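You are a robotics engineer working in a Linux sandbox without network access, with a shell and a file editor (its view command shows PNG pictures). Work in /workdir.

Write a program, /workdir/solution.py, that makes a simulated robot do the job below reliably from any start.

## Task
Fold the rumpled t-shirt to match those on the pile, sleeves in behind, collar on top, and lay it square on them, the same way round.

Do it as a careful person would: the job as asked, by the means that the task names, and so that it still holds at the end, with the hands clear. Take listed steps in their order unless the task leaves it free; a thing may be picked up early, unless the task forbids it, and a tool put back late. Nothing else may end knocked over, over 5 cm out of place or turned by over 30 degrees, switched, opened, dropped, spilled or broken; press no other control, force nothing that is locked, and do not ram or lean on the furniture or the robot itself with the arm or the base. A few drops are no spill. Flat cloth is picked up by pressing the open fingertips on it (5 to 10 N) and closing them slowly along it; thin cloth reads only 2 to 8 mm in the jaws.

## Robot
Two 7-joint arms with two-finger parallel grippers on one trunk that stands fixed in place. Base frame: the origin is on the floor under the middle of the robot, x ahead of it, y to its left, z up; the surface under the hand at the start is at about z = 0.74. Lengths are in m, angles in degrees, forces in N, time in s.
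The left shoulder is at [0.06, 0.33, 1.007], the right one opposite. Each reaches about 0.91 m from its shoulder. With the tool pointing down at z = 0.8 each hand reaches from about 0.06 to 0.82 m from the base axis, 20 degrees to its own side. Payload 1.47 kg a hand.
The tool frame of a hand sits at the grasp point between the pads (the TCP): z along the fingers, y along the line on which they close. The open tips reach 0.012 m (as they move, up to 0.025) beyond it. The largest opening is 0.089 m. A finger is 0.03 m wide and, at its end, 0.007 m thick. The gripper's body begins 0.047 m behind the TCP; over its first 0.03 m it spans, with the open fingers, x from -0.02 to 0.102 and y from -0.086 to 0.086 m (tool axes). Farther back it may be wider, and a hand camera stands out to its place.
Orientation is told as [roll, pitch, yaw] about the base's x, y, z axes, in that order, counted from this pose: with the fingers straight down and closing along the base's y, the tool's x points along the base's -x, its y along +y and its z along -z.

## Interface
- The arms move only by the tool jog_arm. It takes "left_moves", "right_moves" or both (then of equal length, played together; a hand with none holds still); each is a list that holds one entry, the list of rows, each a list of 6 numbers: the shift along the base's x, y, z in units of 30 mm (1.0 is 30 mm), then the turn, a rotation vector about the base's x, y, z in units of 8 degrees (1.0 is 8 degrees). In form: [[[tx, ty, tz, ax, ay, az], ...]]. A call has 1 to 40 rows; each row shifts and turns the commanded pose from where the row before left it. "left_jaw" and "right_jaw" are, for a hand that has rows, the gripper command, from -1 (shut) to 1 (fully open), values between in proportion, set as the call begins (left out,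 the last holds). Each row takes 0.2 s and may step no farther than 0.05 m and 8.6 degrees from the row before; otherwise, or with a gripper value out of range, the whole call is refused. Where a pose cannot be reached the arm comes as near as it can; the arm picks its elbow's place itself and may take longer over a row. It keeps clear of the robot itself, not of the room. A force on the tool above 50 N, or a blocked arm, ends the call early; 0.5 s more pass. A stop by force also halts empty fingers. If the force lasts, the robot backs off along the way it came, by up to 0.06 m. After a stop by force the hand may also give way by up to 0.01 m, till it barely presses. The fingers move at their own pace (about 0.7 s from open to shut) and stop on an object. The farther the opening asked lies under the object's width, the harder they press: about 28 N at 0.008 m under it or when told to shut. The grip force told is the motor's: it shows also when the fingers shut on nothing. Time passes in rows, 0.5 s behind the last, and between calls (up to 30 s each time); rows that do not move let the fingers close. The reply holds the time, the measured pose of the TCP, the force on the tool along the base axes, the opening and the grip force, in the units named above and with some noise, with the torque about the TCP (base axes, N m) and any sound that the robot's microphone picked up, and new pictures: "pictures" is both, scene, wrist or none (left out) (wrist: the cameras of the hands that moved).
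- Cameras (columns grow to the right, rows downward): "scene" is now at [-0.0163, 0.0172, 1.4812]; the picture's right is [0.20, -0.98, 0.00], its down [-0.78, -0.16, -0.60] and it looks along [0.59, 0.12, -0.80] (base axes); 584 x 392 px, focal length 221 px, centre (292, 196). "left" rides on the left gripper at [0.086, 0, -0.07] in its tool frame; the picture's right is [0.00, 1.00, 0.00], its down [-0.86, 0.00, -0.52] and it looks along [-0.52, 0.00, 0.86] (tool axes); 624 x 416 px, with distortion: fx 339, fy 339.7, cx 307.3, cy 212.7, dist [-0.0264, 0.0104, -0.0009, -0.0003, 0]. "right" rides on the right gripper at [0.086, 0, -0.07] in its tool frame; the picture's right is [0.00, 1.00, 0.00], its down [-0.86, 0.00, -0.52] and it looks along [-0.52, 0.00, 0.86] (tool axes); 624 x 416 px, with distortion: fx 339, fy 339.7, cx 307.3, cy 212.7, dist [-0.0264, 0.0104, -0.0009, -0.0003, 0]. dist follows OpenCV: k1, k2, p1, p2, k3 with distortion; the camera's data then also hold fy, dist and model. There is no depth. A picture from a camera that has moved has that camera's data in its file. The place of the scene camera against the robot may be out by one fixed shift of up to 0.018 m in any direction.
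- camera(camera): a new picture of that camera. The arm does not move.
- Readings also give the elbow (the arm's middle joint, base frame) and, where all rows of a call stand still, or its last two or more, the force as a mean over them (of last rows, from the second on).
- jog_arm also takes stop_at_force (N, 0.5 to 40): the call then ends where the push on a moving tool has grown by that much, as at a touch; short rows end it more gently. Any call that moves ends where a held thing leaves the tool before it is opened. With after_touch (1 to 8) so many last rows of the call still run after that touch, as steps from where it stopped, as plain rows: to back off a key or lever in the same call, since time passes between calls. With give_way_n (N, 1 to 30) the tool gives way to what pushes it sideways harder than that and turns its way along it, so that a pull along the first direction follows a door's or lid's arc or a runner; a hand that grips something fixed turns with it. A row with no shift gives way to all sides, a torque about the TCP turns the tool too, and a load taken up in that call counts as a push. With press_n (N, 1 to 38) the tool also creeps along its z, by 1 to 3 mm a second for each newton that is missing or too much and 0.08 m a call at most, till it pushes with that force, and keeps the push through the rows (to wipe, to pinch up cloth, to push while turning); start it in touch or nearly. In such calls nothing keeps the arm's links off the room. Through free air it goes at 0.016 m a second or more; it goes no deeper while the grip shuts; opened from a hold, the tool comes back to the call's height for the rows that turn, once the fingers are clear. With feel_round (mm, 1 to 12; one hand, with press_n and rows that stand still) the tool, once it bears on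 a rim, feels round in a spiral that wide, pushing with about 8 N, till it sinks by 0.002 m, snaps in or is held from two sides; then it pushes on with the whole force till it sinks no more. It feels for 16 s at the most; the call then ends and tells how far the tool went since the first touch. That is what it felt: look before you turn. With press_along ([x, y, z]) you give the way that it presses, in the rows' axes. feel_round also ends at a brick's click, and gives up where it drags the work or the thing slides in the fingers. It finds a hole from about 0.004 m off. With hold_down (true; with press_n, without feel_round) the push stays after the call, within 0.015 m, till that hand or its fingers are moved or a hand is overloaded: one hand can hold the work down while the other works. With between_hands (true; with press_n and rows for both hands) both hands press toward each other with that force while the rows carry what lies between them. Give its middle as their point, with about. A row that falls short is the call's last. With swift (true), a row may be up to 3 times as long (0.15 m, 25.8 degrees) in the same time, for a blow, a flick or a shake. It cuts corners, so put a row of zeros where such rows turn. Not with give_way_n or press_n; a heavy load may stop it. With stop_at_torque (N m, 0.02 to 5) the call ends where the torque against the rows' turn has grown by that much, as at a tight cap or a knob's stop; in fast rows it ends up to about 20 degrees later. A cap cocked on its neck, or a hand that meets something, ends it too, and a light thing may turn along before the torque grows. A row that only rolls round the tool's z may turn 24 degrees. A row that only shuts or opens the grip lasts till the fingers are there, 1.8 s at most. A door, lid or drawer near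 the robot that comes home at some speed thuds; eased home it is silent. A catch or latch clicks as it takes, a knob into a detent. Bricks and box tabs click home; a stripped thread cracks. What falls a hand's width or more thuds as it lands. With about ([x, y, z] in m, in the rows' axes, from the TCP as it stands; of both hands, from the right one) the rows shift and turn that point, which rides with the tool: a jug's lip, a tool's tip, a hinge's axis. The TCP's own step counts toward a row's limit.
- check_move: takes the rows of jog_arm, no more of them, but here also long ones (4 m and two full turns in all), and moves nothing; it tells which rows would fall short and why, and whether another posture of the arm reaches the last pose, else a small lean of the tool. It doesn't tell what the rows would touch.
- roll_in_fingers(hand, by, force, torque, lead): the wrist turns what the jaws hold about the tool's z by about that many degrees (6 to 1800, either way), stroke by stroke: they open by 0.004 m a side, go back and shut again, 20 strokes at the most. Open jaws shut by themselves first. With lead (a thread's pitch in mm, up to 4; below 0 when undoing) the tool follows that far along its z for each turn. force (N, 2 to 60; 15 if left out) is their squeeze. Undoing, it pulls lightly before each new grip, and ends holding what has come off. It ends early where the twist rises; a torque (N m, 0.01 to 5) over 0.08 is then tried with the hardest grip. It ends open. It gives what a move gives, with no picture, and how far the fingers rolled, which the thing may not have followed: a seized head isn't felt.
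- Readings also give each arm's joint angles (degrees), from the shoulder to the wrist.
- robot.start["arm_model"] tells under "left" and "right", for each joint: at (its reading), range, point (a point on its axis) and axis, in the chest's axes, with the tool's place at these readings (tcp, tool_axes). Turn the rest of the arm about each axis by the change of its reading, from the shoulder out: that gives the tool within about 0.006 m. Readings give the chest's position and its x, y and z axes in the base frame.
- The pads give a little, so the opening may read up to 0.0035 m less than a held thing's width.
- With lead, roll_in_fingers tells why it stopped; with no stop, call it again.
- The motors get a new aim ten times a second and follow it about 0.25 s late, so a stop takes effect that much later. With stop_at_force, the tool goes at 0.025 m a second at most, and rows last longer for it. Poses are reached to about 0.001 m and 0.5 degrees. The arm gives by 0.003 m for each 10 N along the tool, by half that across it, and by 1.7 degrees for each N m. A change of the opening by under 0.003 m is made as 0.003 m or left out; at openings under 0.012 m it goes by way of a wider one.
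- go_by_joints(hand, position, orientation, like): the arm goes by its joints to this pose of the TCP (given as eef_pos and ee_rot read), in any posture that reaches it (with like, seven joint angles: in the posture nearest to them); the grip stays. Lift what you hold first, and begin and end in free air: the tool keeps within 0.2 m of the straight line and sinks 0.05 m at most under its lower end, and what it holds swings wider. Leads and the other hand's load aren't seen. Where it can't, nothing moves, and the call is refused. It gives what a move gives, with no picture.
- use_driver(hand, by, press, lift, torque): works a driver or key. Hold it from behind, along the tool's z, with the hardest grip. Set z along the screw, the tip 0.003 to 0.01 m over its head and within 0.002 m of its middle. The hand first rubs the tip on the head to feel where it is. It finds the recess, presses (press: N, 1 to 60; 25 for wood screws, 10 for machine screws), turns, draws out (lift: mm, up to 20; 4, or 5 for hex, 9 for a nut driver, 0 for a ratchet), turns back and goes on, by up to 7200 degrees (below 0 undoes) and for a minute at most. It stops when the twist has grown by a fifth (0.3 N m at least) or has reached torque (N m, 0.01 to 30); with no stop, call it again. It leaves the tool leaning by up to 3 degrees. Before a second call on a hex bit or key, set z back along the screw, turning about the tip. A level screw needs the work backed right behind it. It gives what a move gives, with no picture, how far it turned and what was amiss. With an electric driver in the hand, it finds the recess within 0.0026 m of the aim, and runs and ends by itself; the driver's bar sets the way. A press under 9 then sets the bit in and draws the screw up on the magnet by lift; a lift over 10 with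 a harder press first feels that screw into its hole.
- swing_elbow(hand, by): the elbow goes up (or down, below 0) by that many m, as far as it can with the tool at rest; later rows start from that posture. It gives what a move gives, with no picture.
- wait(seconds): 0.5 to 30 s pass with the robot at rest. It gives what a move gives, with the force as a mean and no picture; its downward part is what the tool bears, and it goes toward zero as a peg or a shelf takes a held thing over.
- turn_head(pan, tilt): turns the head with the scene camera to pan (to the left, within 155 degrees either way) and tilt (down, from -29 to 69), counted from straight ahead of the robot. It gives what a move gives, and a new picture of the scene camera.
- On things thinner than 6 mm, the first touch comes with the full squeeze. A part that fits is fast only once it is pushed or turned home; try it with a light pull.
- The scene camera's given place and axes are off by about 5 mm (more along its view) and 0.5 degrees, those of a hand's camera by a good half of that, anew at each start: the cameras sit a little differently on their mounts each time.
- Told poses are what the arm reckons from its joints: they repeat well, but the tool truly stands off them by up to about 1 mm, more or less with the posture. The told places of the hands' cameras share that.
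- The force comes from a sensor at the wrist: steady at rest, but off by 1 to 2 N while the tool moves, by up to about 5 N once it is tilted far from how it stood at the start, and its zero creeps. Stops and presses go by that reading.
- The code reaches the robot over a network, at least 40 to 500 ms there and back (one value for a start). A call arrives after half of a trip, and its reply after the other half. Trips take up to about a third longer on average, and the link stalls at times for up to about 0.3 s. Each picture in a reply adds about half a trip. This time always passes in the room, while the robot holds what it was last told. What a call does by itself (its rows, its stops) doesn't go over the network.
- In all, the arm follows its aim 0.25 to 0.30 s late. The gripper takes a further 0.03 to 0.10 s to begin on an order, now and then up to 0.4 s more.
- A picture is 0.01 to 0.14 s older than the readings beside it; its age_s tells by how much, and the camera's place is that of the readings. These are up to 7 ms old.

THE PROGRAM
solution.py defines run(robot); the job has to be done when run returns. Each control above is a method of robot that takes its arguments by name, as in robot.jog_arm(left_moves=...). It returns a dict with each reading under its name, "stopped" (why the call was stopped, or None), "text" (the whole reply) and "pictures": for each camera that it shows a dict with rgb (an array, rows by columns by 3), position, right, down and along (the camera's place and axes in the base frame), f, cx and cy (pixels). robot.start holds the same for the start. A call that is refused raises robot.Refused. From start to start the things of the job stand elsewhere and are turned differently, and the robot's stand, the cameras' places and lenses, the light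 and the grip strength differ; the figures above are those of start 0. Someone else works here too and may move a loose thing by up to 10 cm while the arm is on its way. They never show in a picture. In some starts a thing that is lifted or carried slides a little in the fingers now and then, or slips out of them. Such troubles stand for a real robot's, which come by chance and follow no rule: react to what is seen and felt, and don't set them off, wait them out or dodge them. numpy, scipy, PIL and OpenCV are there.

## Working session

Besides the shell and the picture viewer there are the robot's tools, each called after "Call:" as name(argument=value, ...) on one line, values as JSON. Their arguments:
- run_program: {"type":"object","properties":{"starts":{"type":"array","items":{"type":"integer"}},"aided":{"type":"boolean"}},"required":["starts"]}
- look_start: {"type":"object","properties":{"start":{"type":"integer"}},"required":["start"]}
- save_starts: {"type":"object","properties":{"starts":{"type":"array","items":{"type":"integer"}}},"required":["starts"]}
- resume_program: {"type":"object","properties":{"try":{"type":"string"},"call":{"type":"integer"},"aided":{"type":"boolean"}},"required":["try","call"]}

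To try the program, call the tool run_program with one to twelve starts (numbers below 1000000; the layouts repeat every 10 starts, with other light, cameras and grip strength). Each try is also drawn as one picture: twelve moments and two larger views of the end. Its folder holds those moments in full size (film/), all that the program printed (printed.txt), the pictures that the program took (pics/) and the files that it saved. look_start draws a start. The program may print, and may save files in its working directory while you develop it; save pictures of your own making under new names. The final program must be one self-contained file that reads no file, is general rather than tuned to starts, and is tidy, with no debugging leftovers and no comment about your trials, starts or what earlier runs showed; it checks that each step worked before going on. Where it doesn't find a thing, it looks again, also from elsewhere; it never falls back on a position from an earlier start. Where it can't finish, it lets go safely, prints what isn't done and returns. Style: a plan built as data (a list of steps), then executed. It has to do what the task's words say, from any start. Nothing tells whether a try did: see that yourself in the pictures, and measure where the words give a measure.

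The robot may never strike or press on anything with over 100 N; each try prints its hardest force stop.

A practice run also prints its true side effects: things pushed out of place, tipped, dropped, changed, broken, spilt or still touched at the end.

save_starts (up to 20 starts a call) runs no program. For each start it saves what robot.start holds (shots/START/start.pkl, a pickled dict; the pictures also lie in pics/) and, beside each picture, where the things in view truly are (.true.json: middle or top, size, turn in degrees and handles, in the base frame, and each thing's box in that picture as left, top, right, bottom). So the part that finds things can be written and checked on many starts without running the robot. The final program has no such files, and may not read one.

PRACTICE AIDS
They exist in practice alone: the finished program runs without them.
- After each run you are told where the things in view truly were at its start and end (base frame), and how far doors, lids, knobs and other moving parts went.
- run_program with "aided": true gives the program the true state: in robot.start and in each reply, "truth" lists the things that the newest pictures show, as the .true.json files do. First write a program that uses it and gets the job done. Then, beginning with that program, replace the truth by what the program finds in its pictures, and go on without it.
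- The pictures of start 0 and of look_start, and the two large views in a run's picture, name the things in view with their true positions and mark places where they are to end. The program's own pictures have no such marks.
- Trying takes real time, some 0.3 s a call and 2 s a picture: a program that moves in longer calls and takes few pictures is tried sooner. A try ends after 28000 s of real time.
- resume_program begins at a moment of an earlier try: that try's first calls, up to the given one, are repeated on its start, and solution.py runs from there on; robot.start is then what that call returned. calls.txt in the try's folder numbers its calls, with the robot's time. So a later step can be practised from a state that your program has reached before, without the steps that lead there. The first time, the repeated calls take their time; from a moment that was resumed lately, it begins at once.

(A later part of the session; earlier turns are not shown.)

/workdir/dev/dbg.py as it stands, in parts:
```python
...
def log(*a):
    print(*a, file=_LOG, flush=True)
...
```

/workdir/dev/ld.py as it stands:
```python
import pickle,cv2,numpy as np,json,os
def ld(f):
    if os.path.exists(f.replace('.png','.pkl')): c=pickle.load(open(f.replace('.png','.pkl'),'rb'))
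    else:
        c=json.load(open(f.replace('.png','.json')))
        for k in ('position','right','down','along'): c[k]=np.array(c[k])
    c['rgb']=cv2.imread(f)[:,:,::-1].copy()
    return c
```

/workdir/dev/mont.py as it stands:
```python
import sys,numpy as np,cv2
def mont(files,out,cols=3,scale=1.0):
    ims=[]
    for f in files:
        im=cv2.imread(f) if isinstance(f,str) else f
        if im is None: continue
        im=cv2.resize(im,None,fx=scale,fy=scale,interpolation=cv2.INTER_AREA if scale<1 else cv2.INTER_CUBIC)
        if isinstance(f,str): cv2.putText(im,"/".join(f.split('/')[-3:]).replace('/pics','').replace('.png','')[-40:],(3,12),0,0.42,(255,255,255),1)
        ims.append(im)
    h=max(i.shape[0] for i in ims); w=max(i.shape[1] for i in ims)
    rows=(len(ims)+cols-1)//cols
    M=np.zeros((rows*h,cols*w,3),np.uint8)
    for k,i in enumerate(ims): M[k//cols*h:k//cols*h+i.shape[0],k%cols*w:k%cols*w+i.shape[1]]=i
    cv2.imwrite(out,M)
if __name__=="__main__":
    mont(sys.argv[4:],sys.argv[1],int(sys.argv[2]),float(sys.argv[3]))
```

```bash
cd /workdir/dev; for s in 0 1 2 3 4 5 6 7 8 9 11 15; do echo "== $s $(grep -a -m1 variant ../runs/009_start$s/log.txt | cut -c50-)"; grep -a "Trouble\|Error\|RETRY" ../runs/009_start$s/log.txt | tail -2 | cut -c1-200; done; grep -a "^4[678] \|text" ../runs/009_start4/log.txt | cut -c1-420 | tail -5; for s in 0 3 6 9; do echo == $s; grep -a "^fit\|^box\|^jut\|^tips\|^risk\|^pile" ../runs/009_start$s/log.txt | cut -c1-110 | grep -v "risk 0.0"; done; python3 stages.py 9 210 3,12 ../runs/009_start{0,3,6,9,4,5}
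```

```text
== 0 an': 25, 'shake': 0, 'untwist': 0, 'back': 0.06, 'rise': 0.55, 'ray': 139, 'high': 0.095}
== 1 an': 25, 'shake': 1, 'untwist': 0, 'back': 0.06, 'rise': 0.8, 'ray': 139, 'high': 0.125}
    raise Trouble(f"a move ended early ({reply['stopped'] or 'out of reach'})")
<run_path>.Trouble: a move ended early (out of reach)
== 2 an': 25, 'shake': 2, 'untwist': 0, 'back': 0.06, 'rise': 0.55, 'ray': 120, 'high': 0.095}
    raise Trouble(f"a move ended early ({reply['stopped'] or 'out of reach'})")
<run_path>.Trouble: a move ended early (out of reach)
== 3 an': 25, 'shake': 0, 'untwist': 1, 'back': 0.06, 'rise': 0.8, 'ray': 120, 'high': 0.125}
== 4 an': 25, 'shake': 1, 'untwist': 1, 'back': 0.06, 'rise': 0.55, 'ray': 0, 'high': 0.095}
    raise Trouble(f"a move ended early ({reply['stopped'] or 'out of reach'})")
<run_path>.Trouble: a move ended early (out of reach)
== 5 an': 25, 'shake': 2, 'untwist': 1, 'back': 0.06, 'rise': 0.8, 'ray': 0, 'high': 0.125}
    raise Trouble(f"a move ended early ({reply['stopped'] or 'out of reach'})")
<run_path>.Trouble: a move ended early (out of reach)
== 6 an': 25, 'shake': 0, 'untwist': 0, 'back': 0.02, 'rise': 0.55, 'ray': 139, 'high': 0.125}
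== 7 an': 25, 'shake': 1, 'untwist': 0, 'back': 0.02, 'rise': 0.8, 'ray': 139, 'high': 0.095}
    raise Trouble(f"a move ended early ({reply['stopped'] or 'out of reach'})")
<run_path>.Trouble: a move ended early (out of reach)
== 8 an': 25, 'shake': 2, 'untwist': 0, 'back': 0.02, 'rise': 0.55, 'ray': 120, 'high': 0.125}
    raise Trouble(f"a move ended early ({reply['stopped'] or 'out of reach'})")
<run_path>.Trouble: a move ended early (out of reach)
== 9 an': 25, 'shake': 0, 'untwist': 1, 'back': 0.02, 'rise': 0.8, 'ray': 120, 'high': 0.095}
== 11 an': 25, 'shake': 1, 'untwist': 1, 'back': 0.02, 'rise': 0.55, 'ray': 0, 'high': 0.125}
    raise Trouble(f"a move ended early ({reply['stopped'] or 'out of reach'})")
<run_path>.Trouble: a move ended early (out of reach)
== 15 an': 25, 'shake': 2, 'untwist': 1, 'back': 0.02, 'rise': 0.8, 'ray': 0, 'high': 0.095}
    raise Trouble(f"a move ended early ({reply['stopped'] or 'out of reach'})")
<run_path>.Trouble: a move ended early (out of reach)
46 jog_arm t 114.1 real 8.3 stop stopped in row 1 (left hand): the force on the tool changed by as much as was asked; the commanded pose now lies on the row's line, as far along as the tool got |l [0.4485, 0.1625, 1.2375] [0.0, 0.4, 89.6] F[0.1, -3.0, -0.2] o0.0032 g23.4 E[0.103, 0.3111, 1.301] J[18.7, -1.1, 4.3, 72.4, 0.5, 108.5, -67.3] |r [0.4497, -0.1641, 1.2364] [0.4, -0.7, 90.1] F[-0.4, 3.0, -0.2] o0.0032 g23.1 
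47 jog_arm t 115.0 real 5.6 stop None |l [0.4505, 0.1578, 1.28] [0.0, -0.2, 90.2] F[-0.4, -1.5, 0.1] o0.0032 g23.5 E[0.1449, 0.2951, 1.2899] J[19.7, 7.9, 5.3, 52.5, -1.0, 119.7, -65.4] |r [0.4504, -0.1586, 1.2793] [-0.1, 0.5, 89.6] F[-0.7, 1.4, -0.5] o0.0032 g22.9 E[0.1419, -0.2919, 1.2911] J[27.7, 7.6, -4.5, 53.1, 0.1, 119.5, 113.7]
48 jog_arm t 117.0 real 10.4 stop None |l [0.4506, 0.1571, 1.3059] [-0.1, -0.2, 90.2] F[-0.1, -1.1, -0.1] o0.0032 g22.1 E[0.21, 0.2631, 1.2549] J[22.2, 23.4, 5.2, 21.5, -3.2, 135.1, -65.0] |r [0.4495, -0.1583, 1.306] [-0.1, 0.2, 90.2] F[0.0, 1.3, -0.4] o0.0032 g23.0 E[0.2178, -0.2599, 1.2491] J[25.0, 25.4, -4.0, 17.6, 2.2, 137.0, 112.9]
   text ['left hand out of reach, approached as far as the arm can: row 1 (row 1: the arm is stretched; short by 0.034 m and 0.0 degrees)', 'right hand out of reach, approached as far as the arm can: row 1 (row 1: the arm is stretched; short by 0.034 m and 0.0 degrees)']
== 0
pile [0.554 0.512] [0.228 0.208] 0.0 0.006000000000000061 print [0.51188778 0.5186493 ]
fit [0.69  0.239] -122.5 miss 0.0075 warp 0.1319 overlap 0.204
fit [ 0.673 -0.099] 158.5 miss 0.0066 warp 0.0767 overlap 0.488
fit [ 0.519 -0.141] 82.0 miss 0.0059 warp 0.0216 overlap 0.838
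fit [ 0.806 -0.005] -175.6 miss 0.0048 warp 0.0199 overlap 0.881
tips {1: array([0.38002679, 0.2211698 ]), -1: array([ 0.38402647, -0.22642824])}
fit [ 0.809 -0.001] -177.3 miss 0.0046 warp 0.0140 overlap 0.889
jut [ 0.20873404 -0.09543669]
risk 0.19 {'left': (np.int64(360), [55.0, -14.0, -34.0, 122.0, -8.0, 70.0, -12.0]), 'right': (np.int64(360), [
fit [ 0.811 -0.003] -176.5 miss 0.0039 warp 0.0112 overlap 0.891
jut [0.25155188 0.09818949]
box [ 0.583 -0.015] [0.479 0.204] 2.5082905897045293 fill 0.99 jut 0.012
box [ 0.709 -0.007] [0.22 0.21] 5.508290589704529 fill 0.99 jut 0.008
pile [0.55762244 0.53517835] [0.25197159 0.23638194] 1.5 0.013318089576572323 print [0.51665116 0.54392248]
== 3
pile [0.45074224 0.40664341] [0.22737087 0.2076715 ] -1.5 0.0048054835085551695 print [0.40827593 0.413361  ]
fit [0.643 0.202] -122.4 miss 0.0079 warp 0.1335 overlap 0.199
fit [ 0.653 -0.176] 164.5 miss 0.0067 warp 0.0797 overlap 0.478
fit [ 0.491 -0.241] 87.6 miss 0.0063 warp 0.0124 overlap 0.900
fit [ 0.245 -0.147] 26.6 miss 0.0076 warp 0.0780 overlap 0.484
risk 1.38 {'left': (np.int64(0), [31.0, -7.0, -0.0, 117.0, -0.0, 69.0, 22.0]), 'right': (np.int64(0), [10.0, 2
fit [ 0.493 -0.22 ] 87.5 miss 0.0047 warp 0.0109 overlap 0.921
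risk 0.13 {'left': (np.int64(180), [-2.0, 31.0, 34.0, 73.0, -17.0, 81.0, 30.0]), 'right': (np.int64(180), [-17
== 6
pile [0.5537673  0.60987516] [0.2295589  0.20945536] -1.5 0.006612925145244461 print [0.51190881 0.61648835]
fit [0.64  0.442] -93.2 miss 0.0079 warp 0.1309 overlap 0.208
fit [ 0.403 -0.134] 66.7 miss 0.0070 warp 0.0731 overlap 0.522
fit [ 0.508 -0.02 ] 77.5 miss 0.0047 warp 0.0140 overlap 0.920
fit [0.816 0.083] -179.2 miss 0.0051 warp 0.0234 overlap 0.878
tips {1: array([0.3913939 , 0.20962363]), -1: array([ 0.39160694, -0.20841938])}
fit [0.819 0.085] 179.4 miss 0.0049 warp 0.0179 overlap 0.874
jut [ 0.20009283 -0.09460389]
fit [0.823 0.087] -179.2 miss 0.0048 warp 0.0121 overlap 0.867
jut [0.20003366 0.09828778]
box [0.597 0.082] [0.484 0.197] 0.7524348637128924 fill 0.97 jut 0.016
box [0.723 0.084] [0.227 0.201] 2.7524348637128924 fill 1.00 jut 0.011
risk 0.31 {'left': (np.int64(0), [-53.0, 51.0, 89.0, 85.0, -51.0, 93.0, -95.0])}
pile [0.54961161 0.62210445] [0.24498562 0.22594783] -2.5 0.014729949462851083 print [0.51405656 0.64520137]
== 9
pile [0.40811442 0.35786114] [0.22829612 0.20611998] -1.5 0.005028953985300164 print [0.36521789 0.36558706]
fit [0.584 0.1  ] -119.6 miss 0.0082 warp 0.1311 overlap 0.206
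fit [ 0.664 -0.197] 164.7 miss 0.0072 warp 0.0771 overlap 0.486
fit [ 0.495 -0.25 ] 85.3 miss 0.0058 warp 0.0131 overlap 0.911
fit [ 0.757 -0.044] -179.4 miss 0.0061 warp 0.0211 overlap 0.884
tips {1: array([0.38358327, 0.21810041]), -1: array([ 0.37879468, -0.2098728 ])}
risk 0.81 {'left': (np.int64(180), [19.0, 35.0, -0.0, 61.0, 0.0, 84.0, 20.0]), 'right': (np.int64(540), [46.0,
fit [ 0.764 -0.046] 179.4 miss 0.0045 warp 0.0183 overlap 0.865
jut [ 0.20102947 -0.09560834]
fit [ 0.769 -0.047] -178.8 miss 0.0039 warp 0.0088 overlap 0.917
jut [0.20160266 0.10121724]
box [ 0.538 -0.048] [0.472 0.21 ] -0.29014931382710074 fill 0.95 jut 0.012
box [ 0.672 -0.051] [0.211 0.215] 0.7098506861728993 fill 0.98 jut 0.012
risk 1.24 {'left': (np.int64(180), [24.0, 27.0, 0.0, 74.0, -0.0, 79.0, 55.0])}
pile [0.39671934 0.36580126] [0.24389167 0.24468406] -3.5 0.017327819826977564 print [0.35061217 0.38341565]
```

View /tmp/m.png

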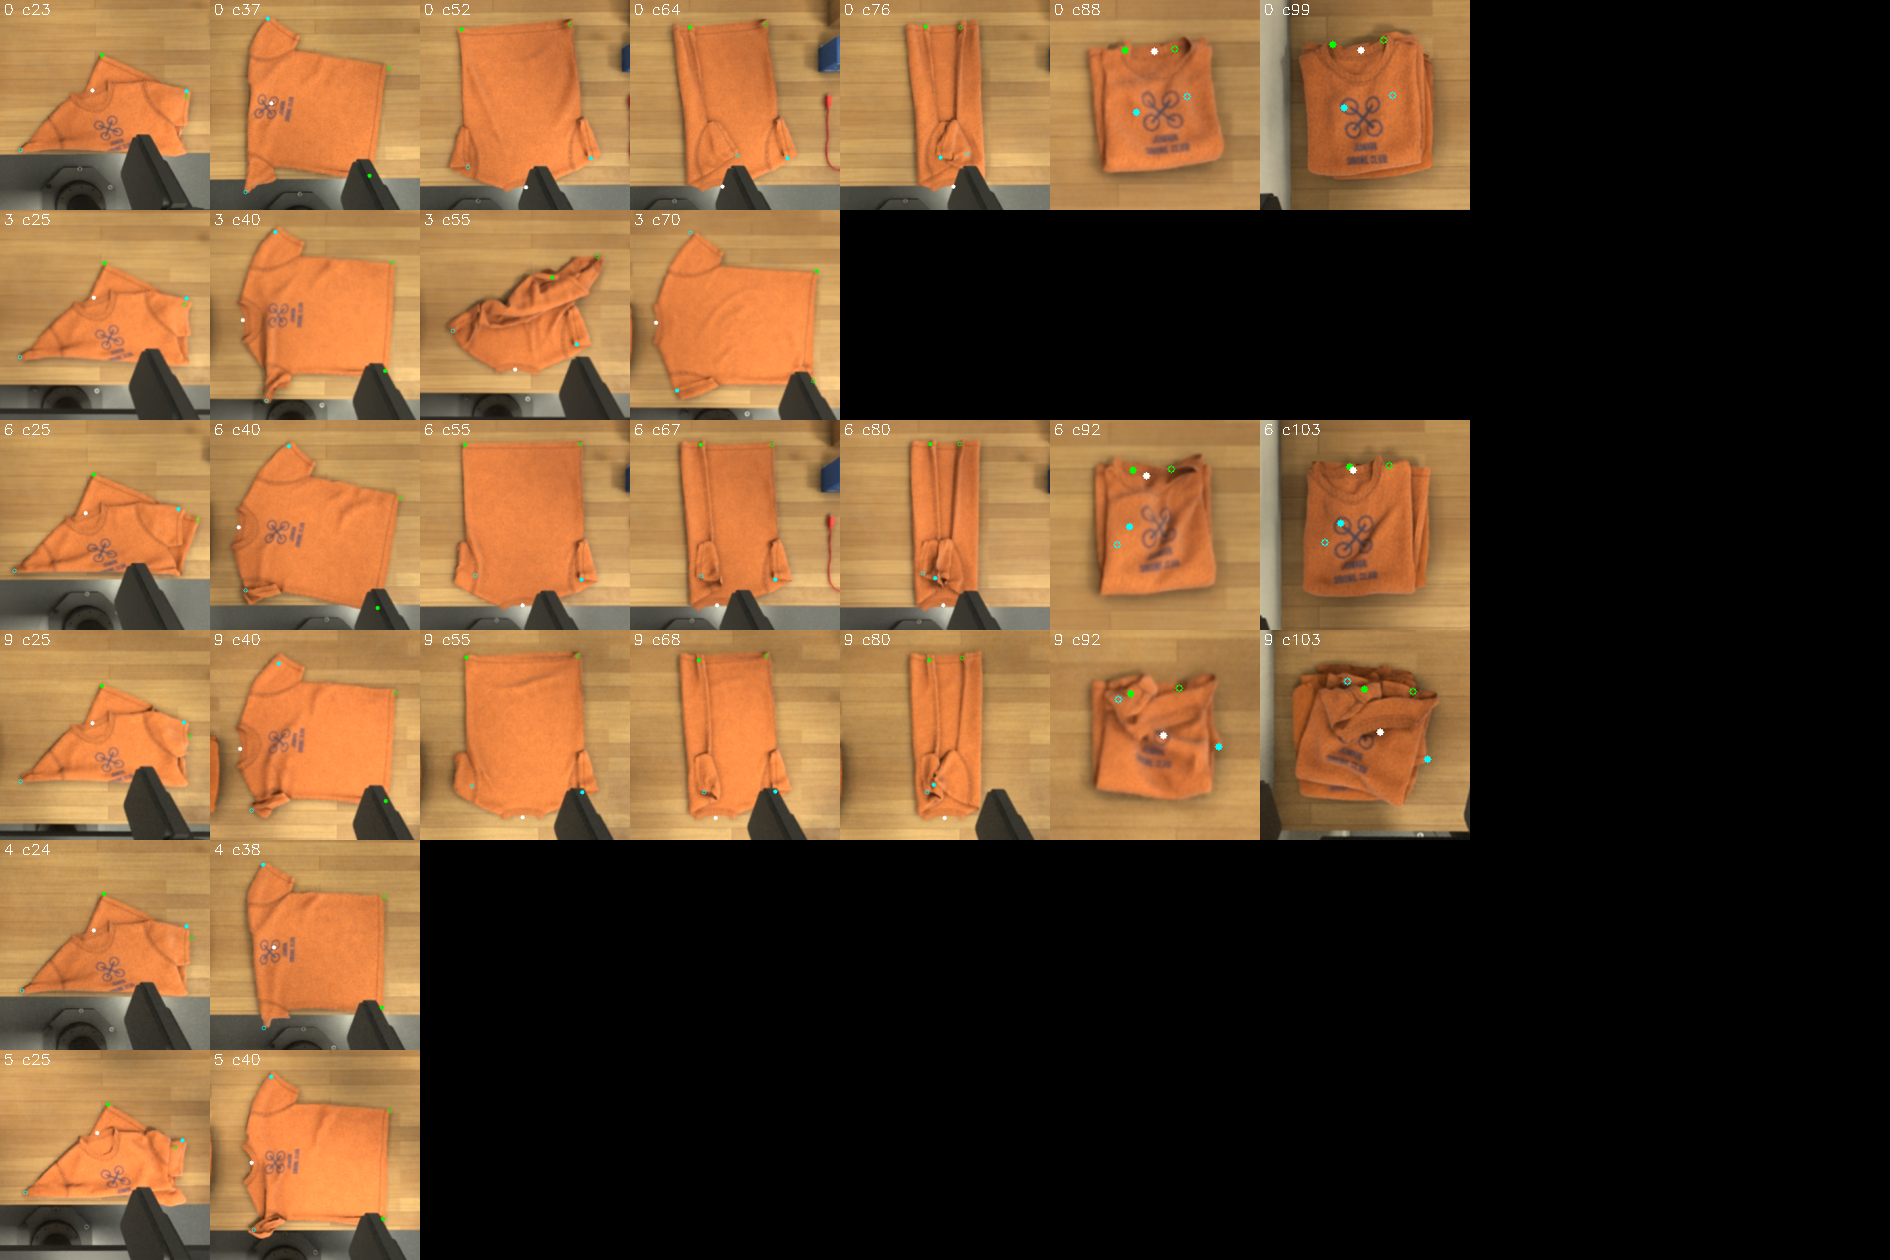

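```bash
cd /workdir/dev && python3 stages.py 5 380 5,10 ../runs/009_start{0,6,9} && python3 - <<'E'
import ast
for s in (0,6,9):
    L=open(f'/workdir/runs/009_start{s}/log.txt').read().split('\n'); last=None
    for l in L:
        if l.startswith('   truth'): last=ast.literal_eval(l[9:])
        if l.startswith(('box','pile')) : print(s,l[:70],'| top',last['top_z'],last['corners'] , {k:v for k,v in last.items() if k not in ('corners','own_corners','top_z','neck','centre')})
E
```

```text
0 pile [0.554 0.512] [0.228 0.208] 0.0 0.006000000000000061 print [0.511 | top 0.82 [[0.449, 0.016, 0.745], [0.581, -0.083, 0.77], [0.687, 0.086, 0.743], [0.558, 0.199, 0.748]] {'lies_open': 0.2}
0 box [ 0.583 -0.015] [0.479 0.204] 2.5082905897045293 fill 0.99 jut 0.0 | top 0.769 [[0.355, 0.07, 0.746], [0.365, -0.122, 0.743], [0.835, -0.111, 0.746], [0.819, 0.102, 0.749]] {'lies_open': 0.53}
0 box [ 0.709 -0.007] [0.22 0.21] 5.508290589704529 fill 0.99 jut 0.008 | top 0.788 [[0.594, 0.085, 0.754], [0.609, -0.111, 0.766], [0.828, -0.104, 0.742], [0.807, 0.109, 0.742]] {'lies_open': 0.26}
0 pile [0.55762244 0.53517835] [0.25197159 0.23638194] 1.5 0.01331808957 | top 0.819 [[0.443, 0.618, 0.797], [0.462, 0.436, 0.793], [0.687, 0.442, 0.767], [0.671, 0.642, 0.783]] {'lies_open': 0.27}
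6 pile [0.5537673  0.60987516] [0.2295589  0.20945536] -1.5 0.0066129251 | top 0.82 [[0.523, 0.139, 0.745], [0.684, 0.1, 0.77], [0.714, 0.298, 0.743], [0.551, 0.35, 0.748]] {'lies_open': 0.2}
6 box [0.597 0.082] [0.484 0.197] 0.7524348637128924 fill 0.97 jut 0.016 | top 0.788 [[0.357, 0.167, 0.749], [0.364, -0.004, 0.748], [0.833, -0.02, 0.752], [0.832, 0.178, 0.753]] {'lies_open': 0.5}
6 box [0.723 0.084] [0.227 0.201] 2.7524348637128924 fill 1.00 jut 0.011 | top 0.791 [[0.599, 0.175, 0.75], [0.62, -0.02, 0.75], [0.822, -0.017, 0.75], [0.824, 0.181, 0.751]] {'lies_open': 0.25}
6 pile [0.54961161 0.62210445] [0.24498562 0.22594783] -2.5 0.0147299494 | top 0.82 [[0.443, 0.533, 0.798], [0.653, 0.507, 0.793], [0.667, 0.711, 0.788], [0.447, 0.722, 0.804]] {'lies_open': 0.25}
9 pile [0.40811442 0.35786114] [0.22829612 0.20611998] -1.5 0.0050289539 | top 0.82 [[0.352, -0.137, 0.745], [0.493, -0.224, 0.769], [0.583, -0.046, 0.743], [0.445, 0.055, 0.748]] {'lies_open': 0.2}
9 box [ 0.538 -0.048] [0.472 0.21 ] -0.29014931382710074 fill 0.95 jut 0 | top 0.787 [[0.298, 0.036, 0.749], [0.311, -0.145, 0.747], [0.776, -0.148, 0.746], [0.765, 0.058, 0.752]] {'lies_open': 0.52}
9 box [ 0.672 -0.051] [0.211 0.215] 0.7098506861728993 fill 0.98 jut 0.0 | top 0.802 [[0.571, 0.052, 0.764], [0.562, -0.139, 0.772], [0.767, -0.151, 0.742], [0.759, 0.059, 0.751]] {'lies_open': 0.24}
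9 pile [0.39671934 0.36580126] [0.24389167 0.24468406] -3.5 0.0173278198 | top 0.836 [[0.272, 0.291, 0.806], [0.462, 0.227, 0.752], [0.497, 0.416, 0.795], [0.315, 0.469, 0.796]] {'lies_open': 0.23}
```

View /tmp/m.png

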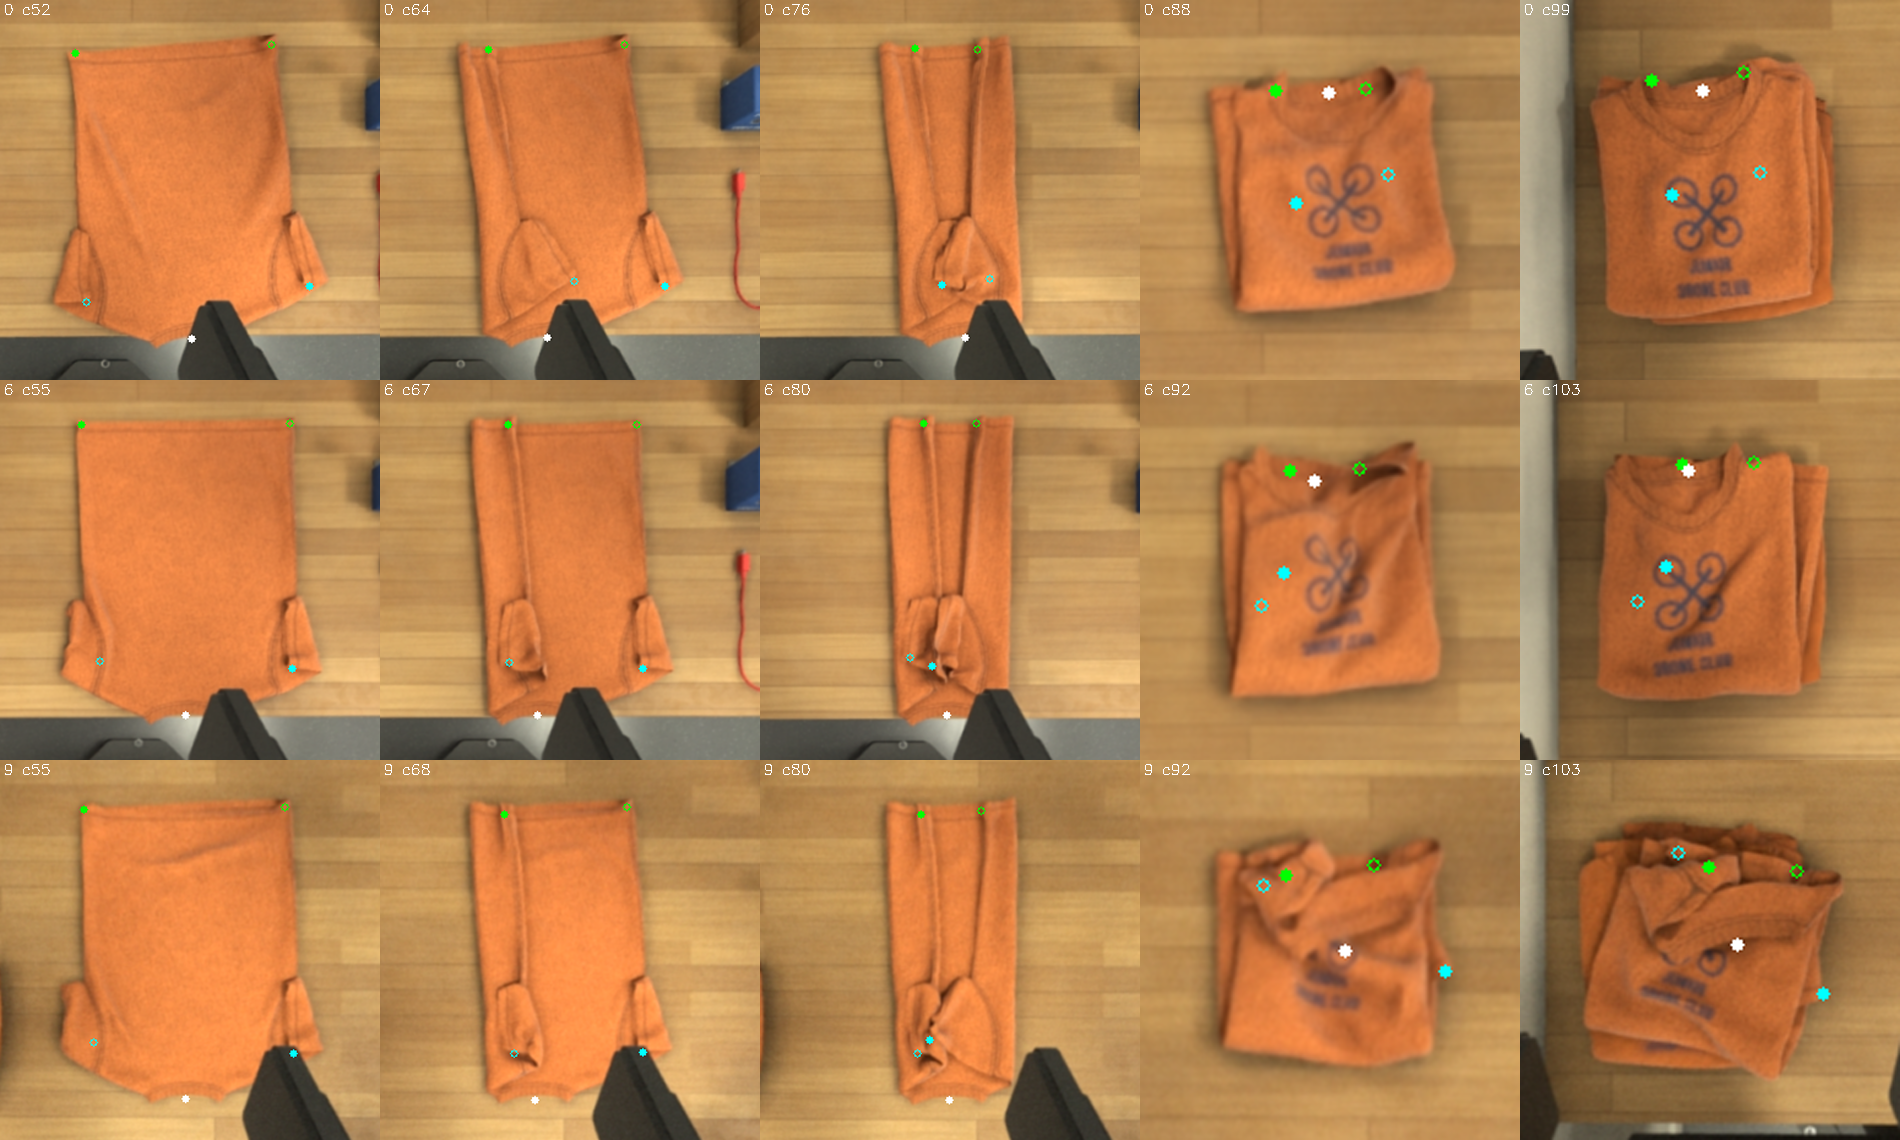

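View /workdir/runs/009_start0/film.png

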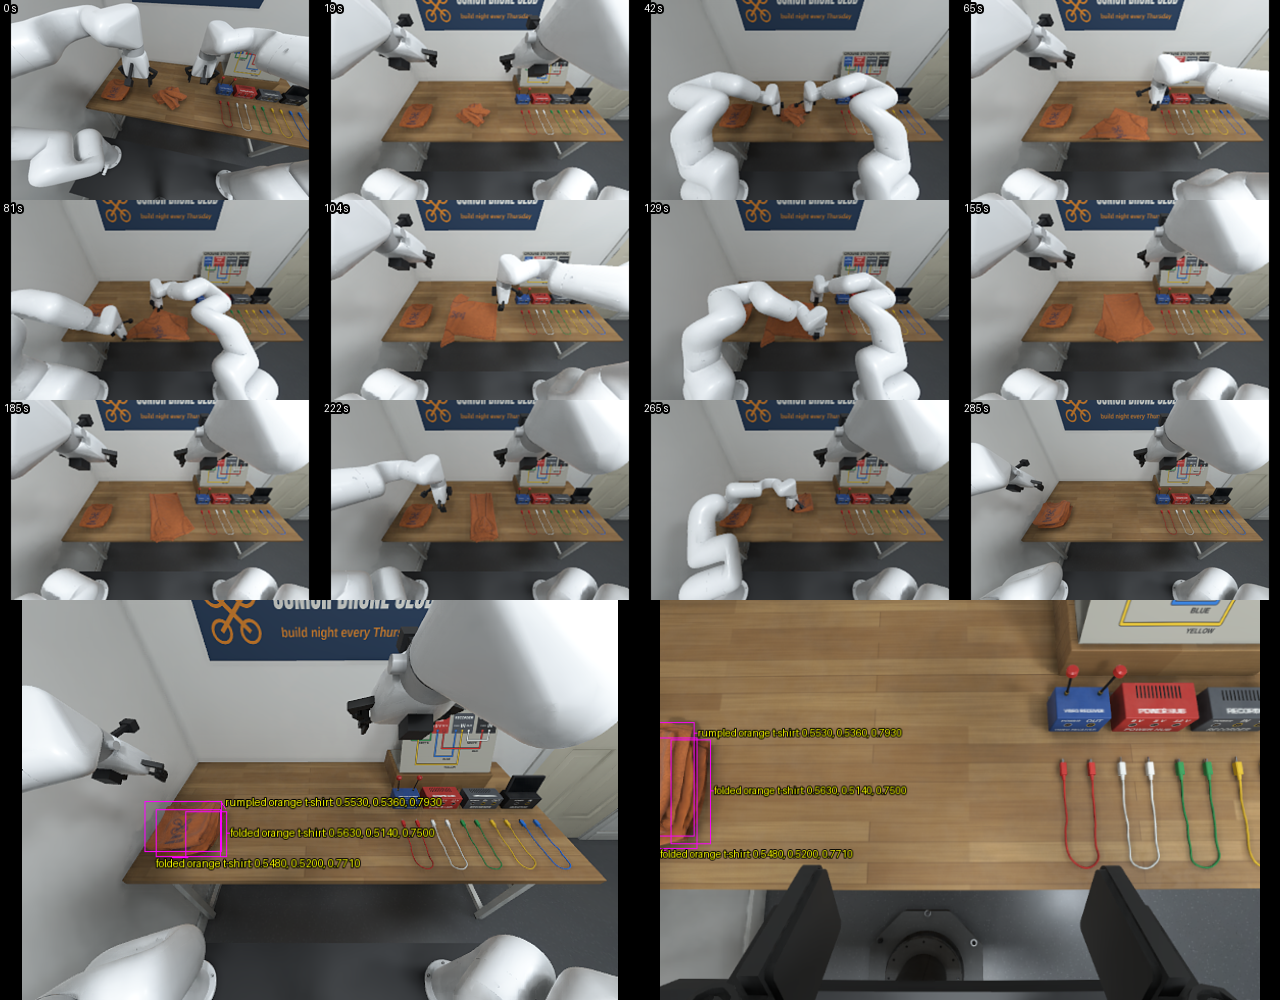

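```bash
cd /workdir/dev && cat > calls.py <<'E'
import sys,re,ast
d,a,b=sys.argv[1],int(sys.argv[2]),int(sys.argv[3]); n=0
for l in open(d+'/log.txt'):
    l=l.rstrip()
    if l[:1].isdigit():
        n=int(l.split()[0])
        if a<=n<=b:
            h=l.split('|'); st=re.sub(r'real \S+ ','',h[0])[:90]
            print(st,*[re.sub(r' E\[.*','',x).replace(', ',' ') for x in h[1:]],sep='|')
    elif a<=n<=b:
        if l.startswith('   truth'):
            if len(sys.argv)>4: t=ast.literal_eval(l[9:]); print('     T',str(t['own_corners']+[t['neck']]).replace(', ',' '),t['top_z'])
        else: print('    ',l[:200])
E
python3 calls.py ../runs/009_start3 44 52 t; python3 calls.py ../runs/009_start9 84 89 t;  python3 calls.py ../runs/009_start0 80 84 t; python3 mont.py /tmp/m.png 3 1 ../runs/009_start0/c047_scene.png $(ls ../runs/009_start3/c0[45]*scene.png | head -1) $(ls ../runs/009_start9/c0[45]*scene.png) $(ls ../runs/009_start0/c09*scene.png) $(ls ../runs/009_start6/c09*scene.png|head -1)
```

```text
44 jog_arm t 120.8 stop None |l [0.3427 -0.2182 0.7752] [0.2 0.3 176.9] F[-0.1 0.1 -0.3] o0.0297 g0.1|r [0.6245 -0.2345 0.7747] [0.1 0.1 176.6] F[-1.0 0.2 0.0] o0.0297 g0.1
     T [[0.331 -0.217 0.754] [0.651 -0.242 0.742] [0.742 0.105 0.741] [0.243 0.131 0.766] [0.481 0.201 0.742]] 0.779
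45 jog_arm t 122.1 stop None |l [0.3428 -0.2187 0.7682] [0.2 0.3 176.8] F[-0.1 0.8 2.5] o0.0301 g0.4|r [0.6251 -0.2345 0.7676] [0.0 0.2 176.6] F[-0.6 0.1 1.5] o0.0297 g0.0
     T [[0.333 -0.213 0.751] [0.651 -0.242 0.742] [0.742 0.105 0.741] [0.243 0.131 0.766] [0.481 0.201 0.742]] 0.779
46 jog_arm t 124.2 stop None |l [0.3431 -0.2187 0.7685] [0.3 0.5 176.8] F[0.4 0.9 4.7] o0.0028 g28.3|r [0.6253 -0.2341 0.7671] [-0.1 0.2 176.7] F[-3.0 1.0 7.4] o0.0024 g27.8
     T [[0.33 -0.217 0.753] [0.646 -0.244 0.746] [0.742 0.105 0.741] [0.242 0.13 0.764] [0.481 0.201 0.742]] 0.777
47 jog_arm t 126.9 stop None |l [0.4492 0.1419 1.2357] [-0.3 -0.3 90.2] F[-0.2 0.0 -0.6] o0.0028 g28.1|r [0.4501 -0.1419 1.2362] [-0.1 0.3 90.1] F[-0.3 0.7 -0.1] o0.0021 g27.9
     T [[0.45 0.154 1.22] [0.441 -0.159 1.223] [0.362 -0.131 0.83] [0.537 0.212 0.832] [0.447 0.003 0.743]] 1.224
48 jog_arm t 128.8 stop stopped in row 1 (left hand): the force on the tool changed by as |l [0.449 0.1611 1.2366] [-0.3 -0.1 90.1] F[-0.1 -2.8 -0.5] o0.0028 g28.0|r [0.4493 -0.1611 1.2375] [-0.2 0.1 90.1] F[-0.3 3.1 -0.2] o0.0021 g27.3
     T [[0.45 0.173 1.221] [0.44 -0.177 1.224] [0.45 -0.173 0.823] [0.457 0.2 0.817] [0.438 0.005 0.749]] 1.225
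     span 0.31020139664501767
49 jog_arm t 129.7 stop None |l [0.4509 0.1556 1.2797] [0.2 0.0 89.8] F[0.1 -1.0 -0.5] o0.0028 g27.7|r [0.4509 -0.1558 1.2787] [0.3 0.0 90.1] F[0.3 1.3 -0.9] o0.0021 g28.0
     T [[0.451 0.168 1.264] [0.441 -0.172 1.265] [0.431 -0.178 0.862] [0.456 0.189 0.854] [0.44 0.008 0.788]] 1.268
50 jog_arm t 135.6 stop None |l [0.7397 0.1549 0.7804] [-0.1 0.0 89.9] F[0.0 -1.1 -0.2] o0.0028 g28.3|r [0.7396 -0.1554 0.7803] [0.1 0.0 89.7] F[-0.1 1.6 -0.3] o0.0021 g27.4
     T [[0.74 0.166 0.765] [0.73 -0.172 0.77] [0.354 -0.169 0.752] [0.366 0.207 0.765] [0.285 0.012 0.742]] 0.77
51 jog_arm t 137.3 stop None |l [0.7522 0.155 0.8403] [-0.1 0.1 90.0] F[0.0 0.0 -1.0] o0.0504 g0.2|r [0.7516 -0.1553 0.8397] [-0.4 0.0 90.2] F[-0.4 0.3 0.0] o0.05 g0.1
     T [[0.731 0.167 0.816] [0.716 -0.171 0.828] [0.354 -0.169 0.752] [0.366 0.207 0.765] [0.285 0.012 0.742]] 0.829
52 jog_arm t 138.7 stop None |l [0.6589 0.1519 1.0087] [-0.2 0.3 89.9] F[0.3 -3.9 -2.2] o0.0504 g0.1|r [0.6592 -0.2123 1.0095] [0.0 -0.4 89.7] F[0.0 4.2 -2.0] o0.05 g0.0
     T [[0.638 0.162 0.987] [0.623 -0.227 0.998] [0.36 -0.177 0.752] [0.422 0.19 0.762] [0.313 0.008 0.742]] 0.999
84 jog_arm t 222.8 stop None |l [0.3809 0.0392 0.7728] [-0.1 0.0 -90.3] F[-0.1 0.5 0.4] o0.0415 g0.0|r [0.3277 -0.1334 0.7733] [-0.1 0.0 89.4] F[-0.2 0.3 0.1] o0.0425 g0.0
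     T [[0.76 0.001 0.759] [0.766 -0.096 0.754] [0.392 -0.012 0.782] [0.37 0.009 0.751] [0.293 -0.044 0.742]] 0.787
85 jog_arm t 224.3 stop None |l [0.3815 0.039 0.7687] [0.0 -0.1 -90.2] F[-1.4 1.4 4.0] o0.042 g0.4|r [0.3283 -0.1332 0.768] [-0.3 -0.1 89.4] F[-0.5 0.3 3.7] o0.0425 g0.2
     T [[0.76 0.001 0.759] [0.766 -0.096 0.754] [0.392 -0.011 0.782] [0.37 0.01 0.751] [0.293 -0.044 0.742]] 0.786
86 jog_arm t 230.5 stop None |l [0.3827 0.0382 0.7692] [0.3 -0.3 -90.2] F[0.6 1.1 5.4] o0.0041 g5.2|r [0.3298 -0.1325 0.7686] [-0.3 -0.2 89.6] F[0.7 0.6 5.6] o0.0043 g12.7
     T [[0.754 0.0 0.758] [0.76 -0.095 0.751] [0.387 -0.013 0.783] [0.368 0.014 0.753] [0.304 -0.047 0.748]] 0.786
87 jog_arm t 235.4 stop None |l [0.7277 0.0402 0.7773] [5.5 -2.2 -90.7] F[-1.3 -0.3 3.3] o0.0036 g4.0|r [0.7277 -0.1393 0.7792] [-0.1 0.4 89.7] F[-0.9 -0.7 4.1] o0.0043 g12.7
     T [[0.747 -0.005 0.76] [0.76 -0.097 0.752] [0.657 -0.166 0.754] [0.72 0.013 0.772] [0.683 -0.066 0.774]] 0.796
88 jog_arm t 238.0 stop None |l [0.7451 0.0389 0.8394] [5.5 -2.4 -90.2] F[-0.2 0.4 0.1] o0.0396 g0.0|r [0.7429 -0.1382 0.8375] [0.3 -0.2 89.7] F[-0.2 0.6 -0.6] o0.0403 g0.1
     T [[0.75 -0.01 0.756] [0.76 -0.096 0.749] [0.655 -0.166 0.754] [0.739 0.011 0.777] [0.675 -0.069 0.767]] 0.802
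89 jog_arm t 239.8 stop None |l [0.6598 0.084 1.01] [-0.1 0.1 -90.4] F[-1.0 0.0 0.2] o0.0396 g0.0|r [0.6596 -0.2358 1.0102] [-0.2 -0.1 89.6] F[-0.1 0.1 -0.2] o0.0403 g0.1
     T [[0.75 -0.01 0.756] [0.76 -0.096 0.749] [0.655 -0.166 0.754] [0.739 0.011 0.777] [0.675 -0.069 0.767]] 0.802
80 jog_arm t 227.4 stop None |l [0.36 0.0593 0.7739] [0.1 -0.4 -87.3] F[0.4 0.4 0.1] o0.0423 g0.0|r [0.3712 -0.1083 0.7741] [0.1 -0.1 92.6] F[0.3 0.0 0.5] o0.042 g0.0
     T [[0.821 0.049 0.75] [0.82 -0.053 0.756] [0.435 0.006 0.754] [0.445 -0.073 0.751] [0.35 -0.033 0.742]] 0.769
81 jog_arm t 229.0 stop None |l [0.3609 0.059 0.7682] [0.3 -0.4 -87.3] F[-0.1 0.9 3.5] o0.0423 g0.0|r [0.3714 -0.1084 0.7679] [-0.1 -0.2 92.5] F[0.0 -0.7 3.5] o0.042 g0.4
     T [[0.821 0.049 0.75] [0.82 -0.053 0.756] [0.435 0.006 0.753] [0.445 -0.073 0.751] [0.35 -0.033 0.742]] 0.769
82 jog_arm t 235.4 stop None |l [0.3617 0.058 0.7687] [-0.1 -0.6 -87.1] F[1.6 0.8 5.8] o0.0024 g27.6|r [0.3734 -0.1072 0.769] [-0.5 -0.5 92.6] F[1.4 0.4 6.1] o0.0065 g8.1
     T [[0.808 0.052 0.75] [0.811 -0.049 0.757] [0.425 0.006 0.754] [0.435 -0.073 0.751] [0.355 -0.027 0.742]] 0.769
83 jog_arm t 239.8 stop None |l [0.7721 0.0811 0.7776] [11.4 -4.0 -88.2] F[-0.1 0.1 2.0] o0.0024 g28.4|r [0.7799 -0.093 0.7791] [-14.0 -4.0 93.1] F[-1.6 0.4 4.9] o0.0036 g28.3
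     T [[0.811 0.051 0.751] [0.815 -0.04 0.751] [0.702 0.03 0.749] [0.731 -0.06 0.754] [0.769 -0.01 0.762]] 0.789
84 jog_arm t 242.0 stop None |l [0.7893 0.08 0.8394] [11.0 -4.5 -88.1] F[0.2 0.4 0.0] o0.0399 g0.1|r [0.7957 -0.0917 0.8373] [-14.4 -3.8 92.9] F[0.2 -0.2 0.2] o0.0396 g0.0
     T [[0.81 0.05 0.75] [0.812 -0.039 0.747] [0.7 0.03 0.748] [0.727 -0.06 0.755] [0.808 -0.003 0.748]] 0.788[ WARN:0@0.006] global loadsave.cpp:275 findDecoder imread_('../runs/009_start0/c047_scene.png'): can't open/read file: check file path/integrity
```

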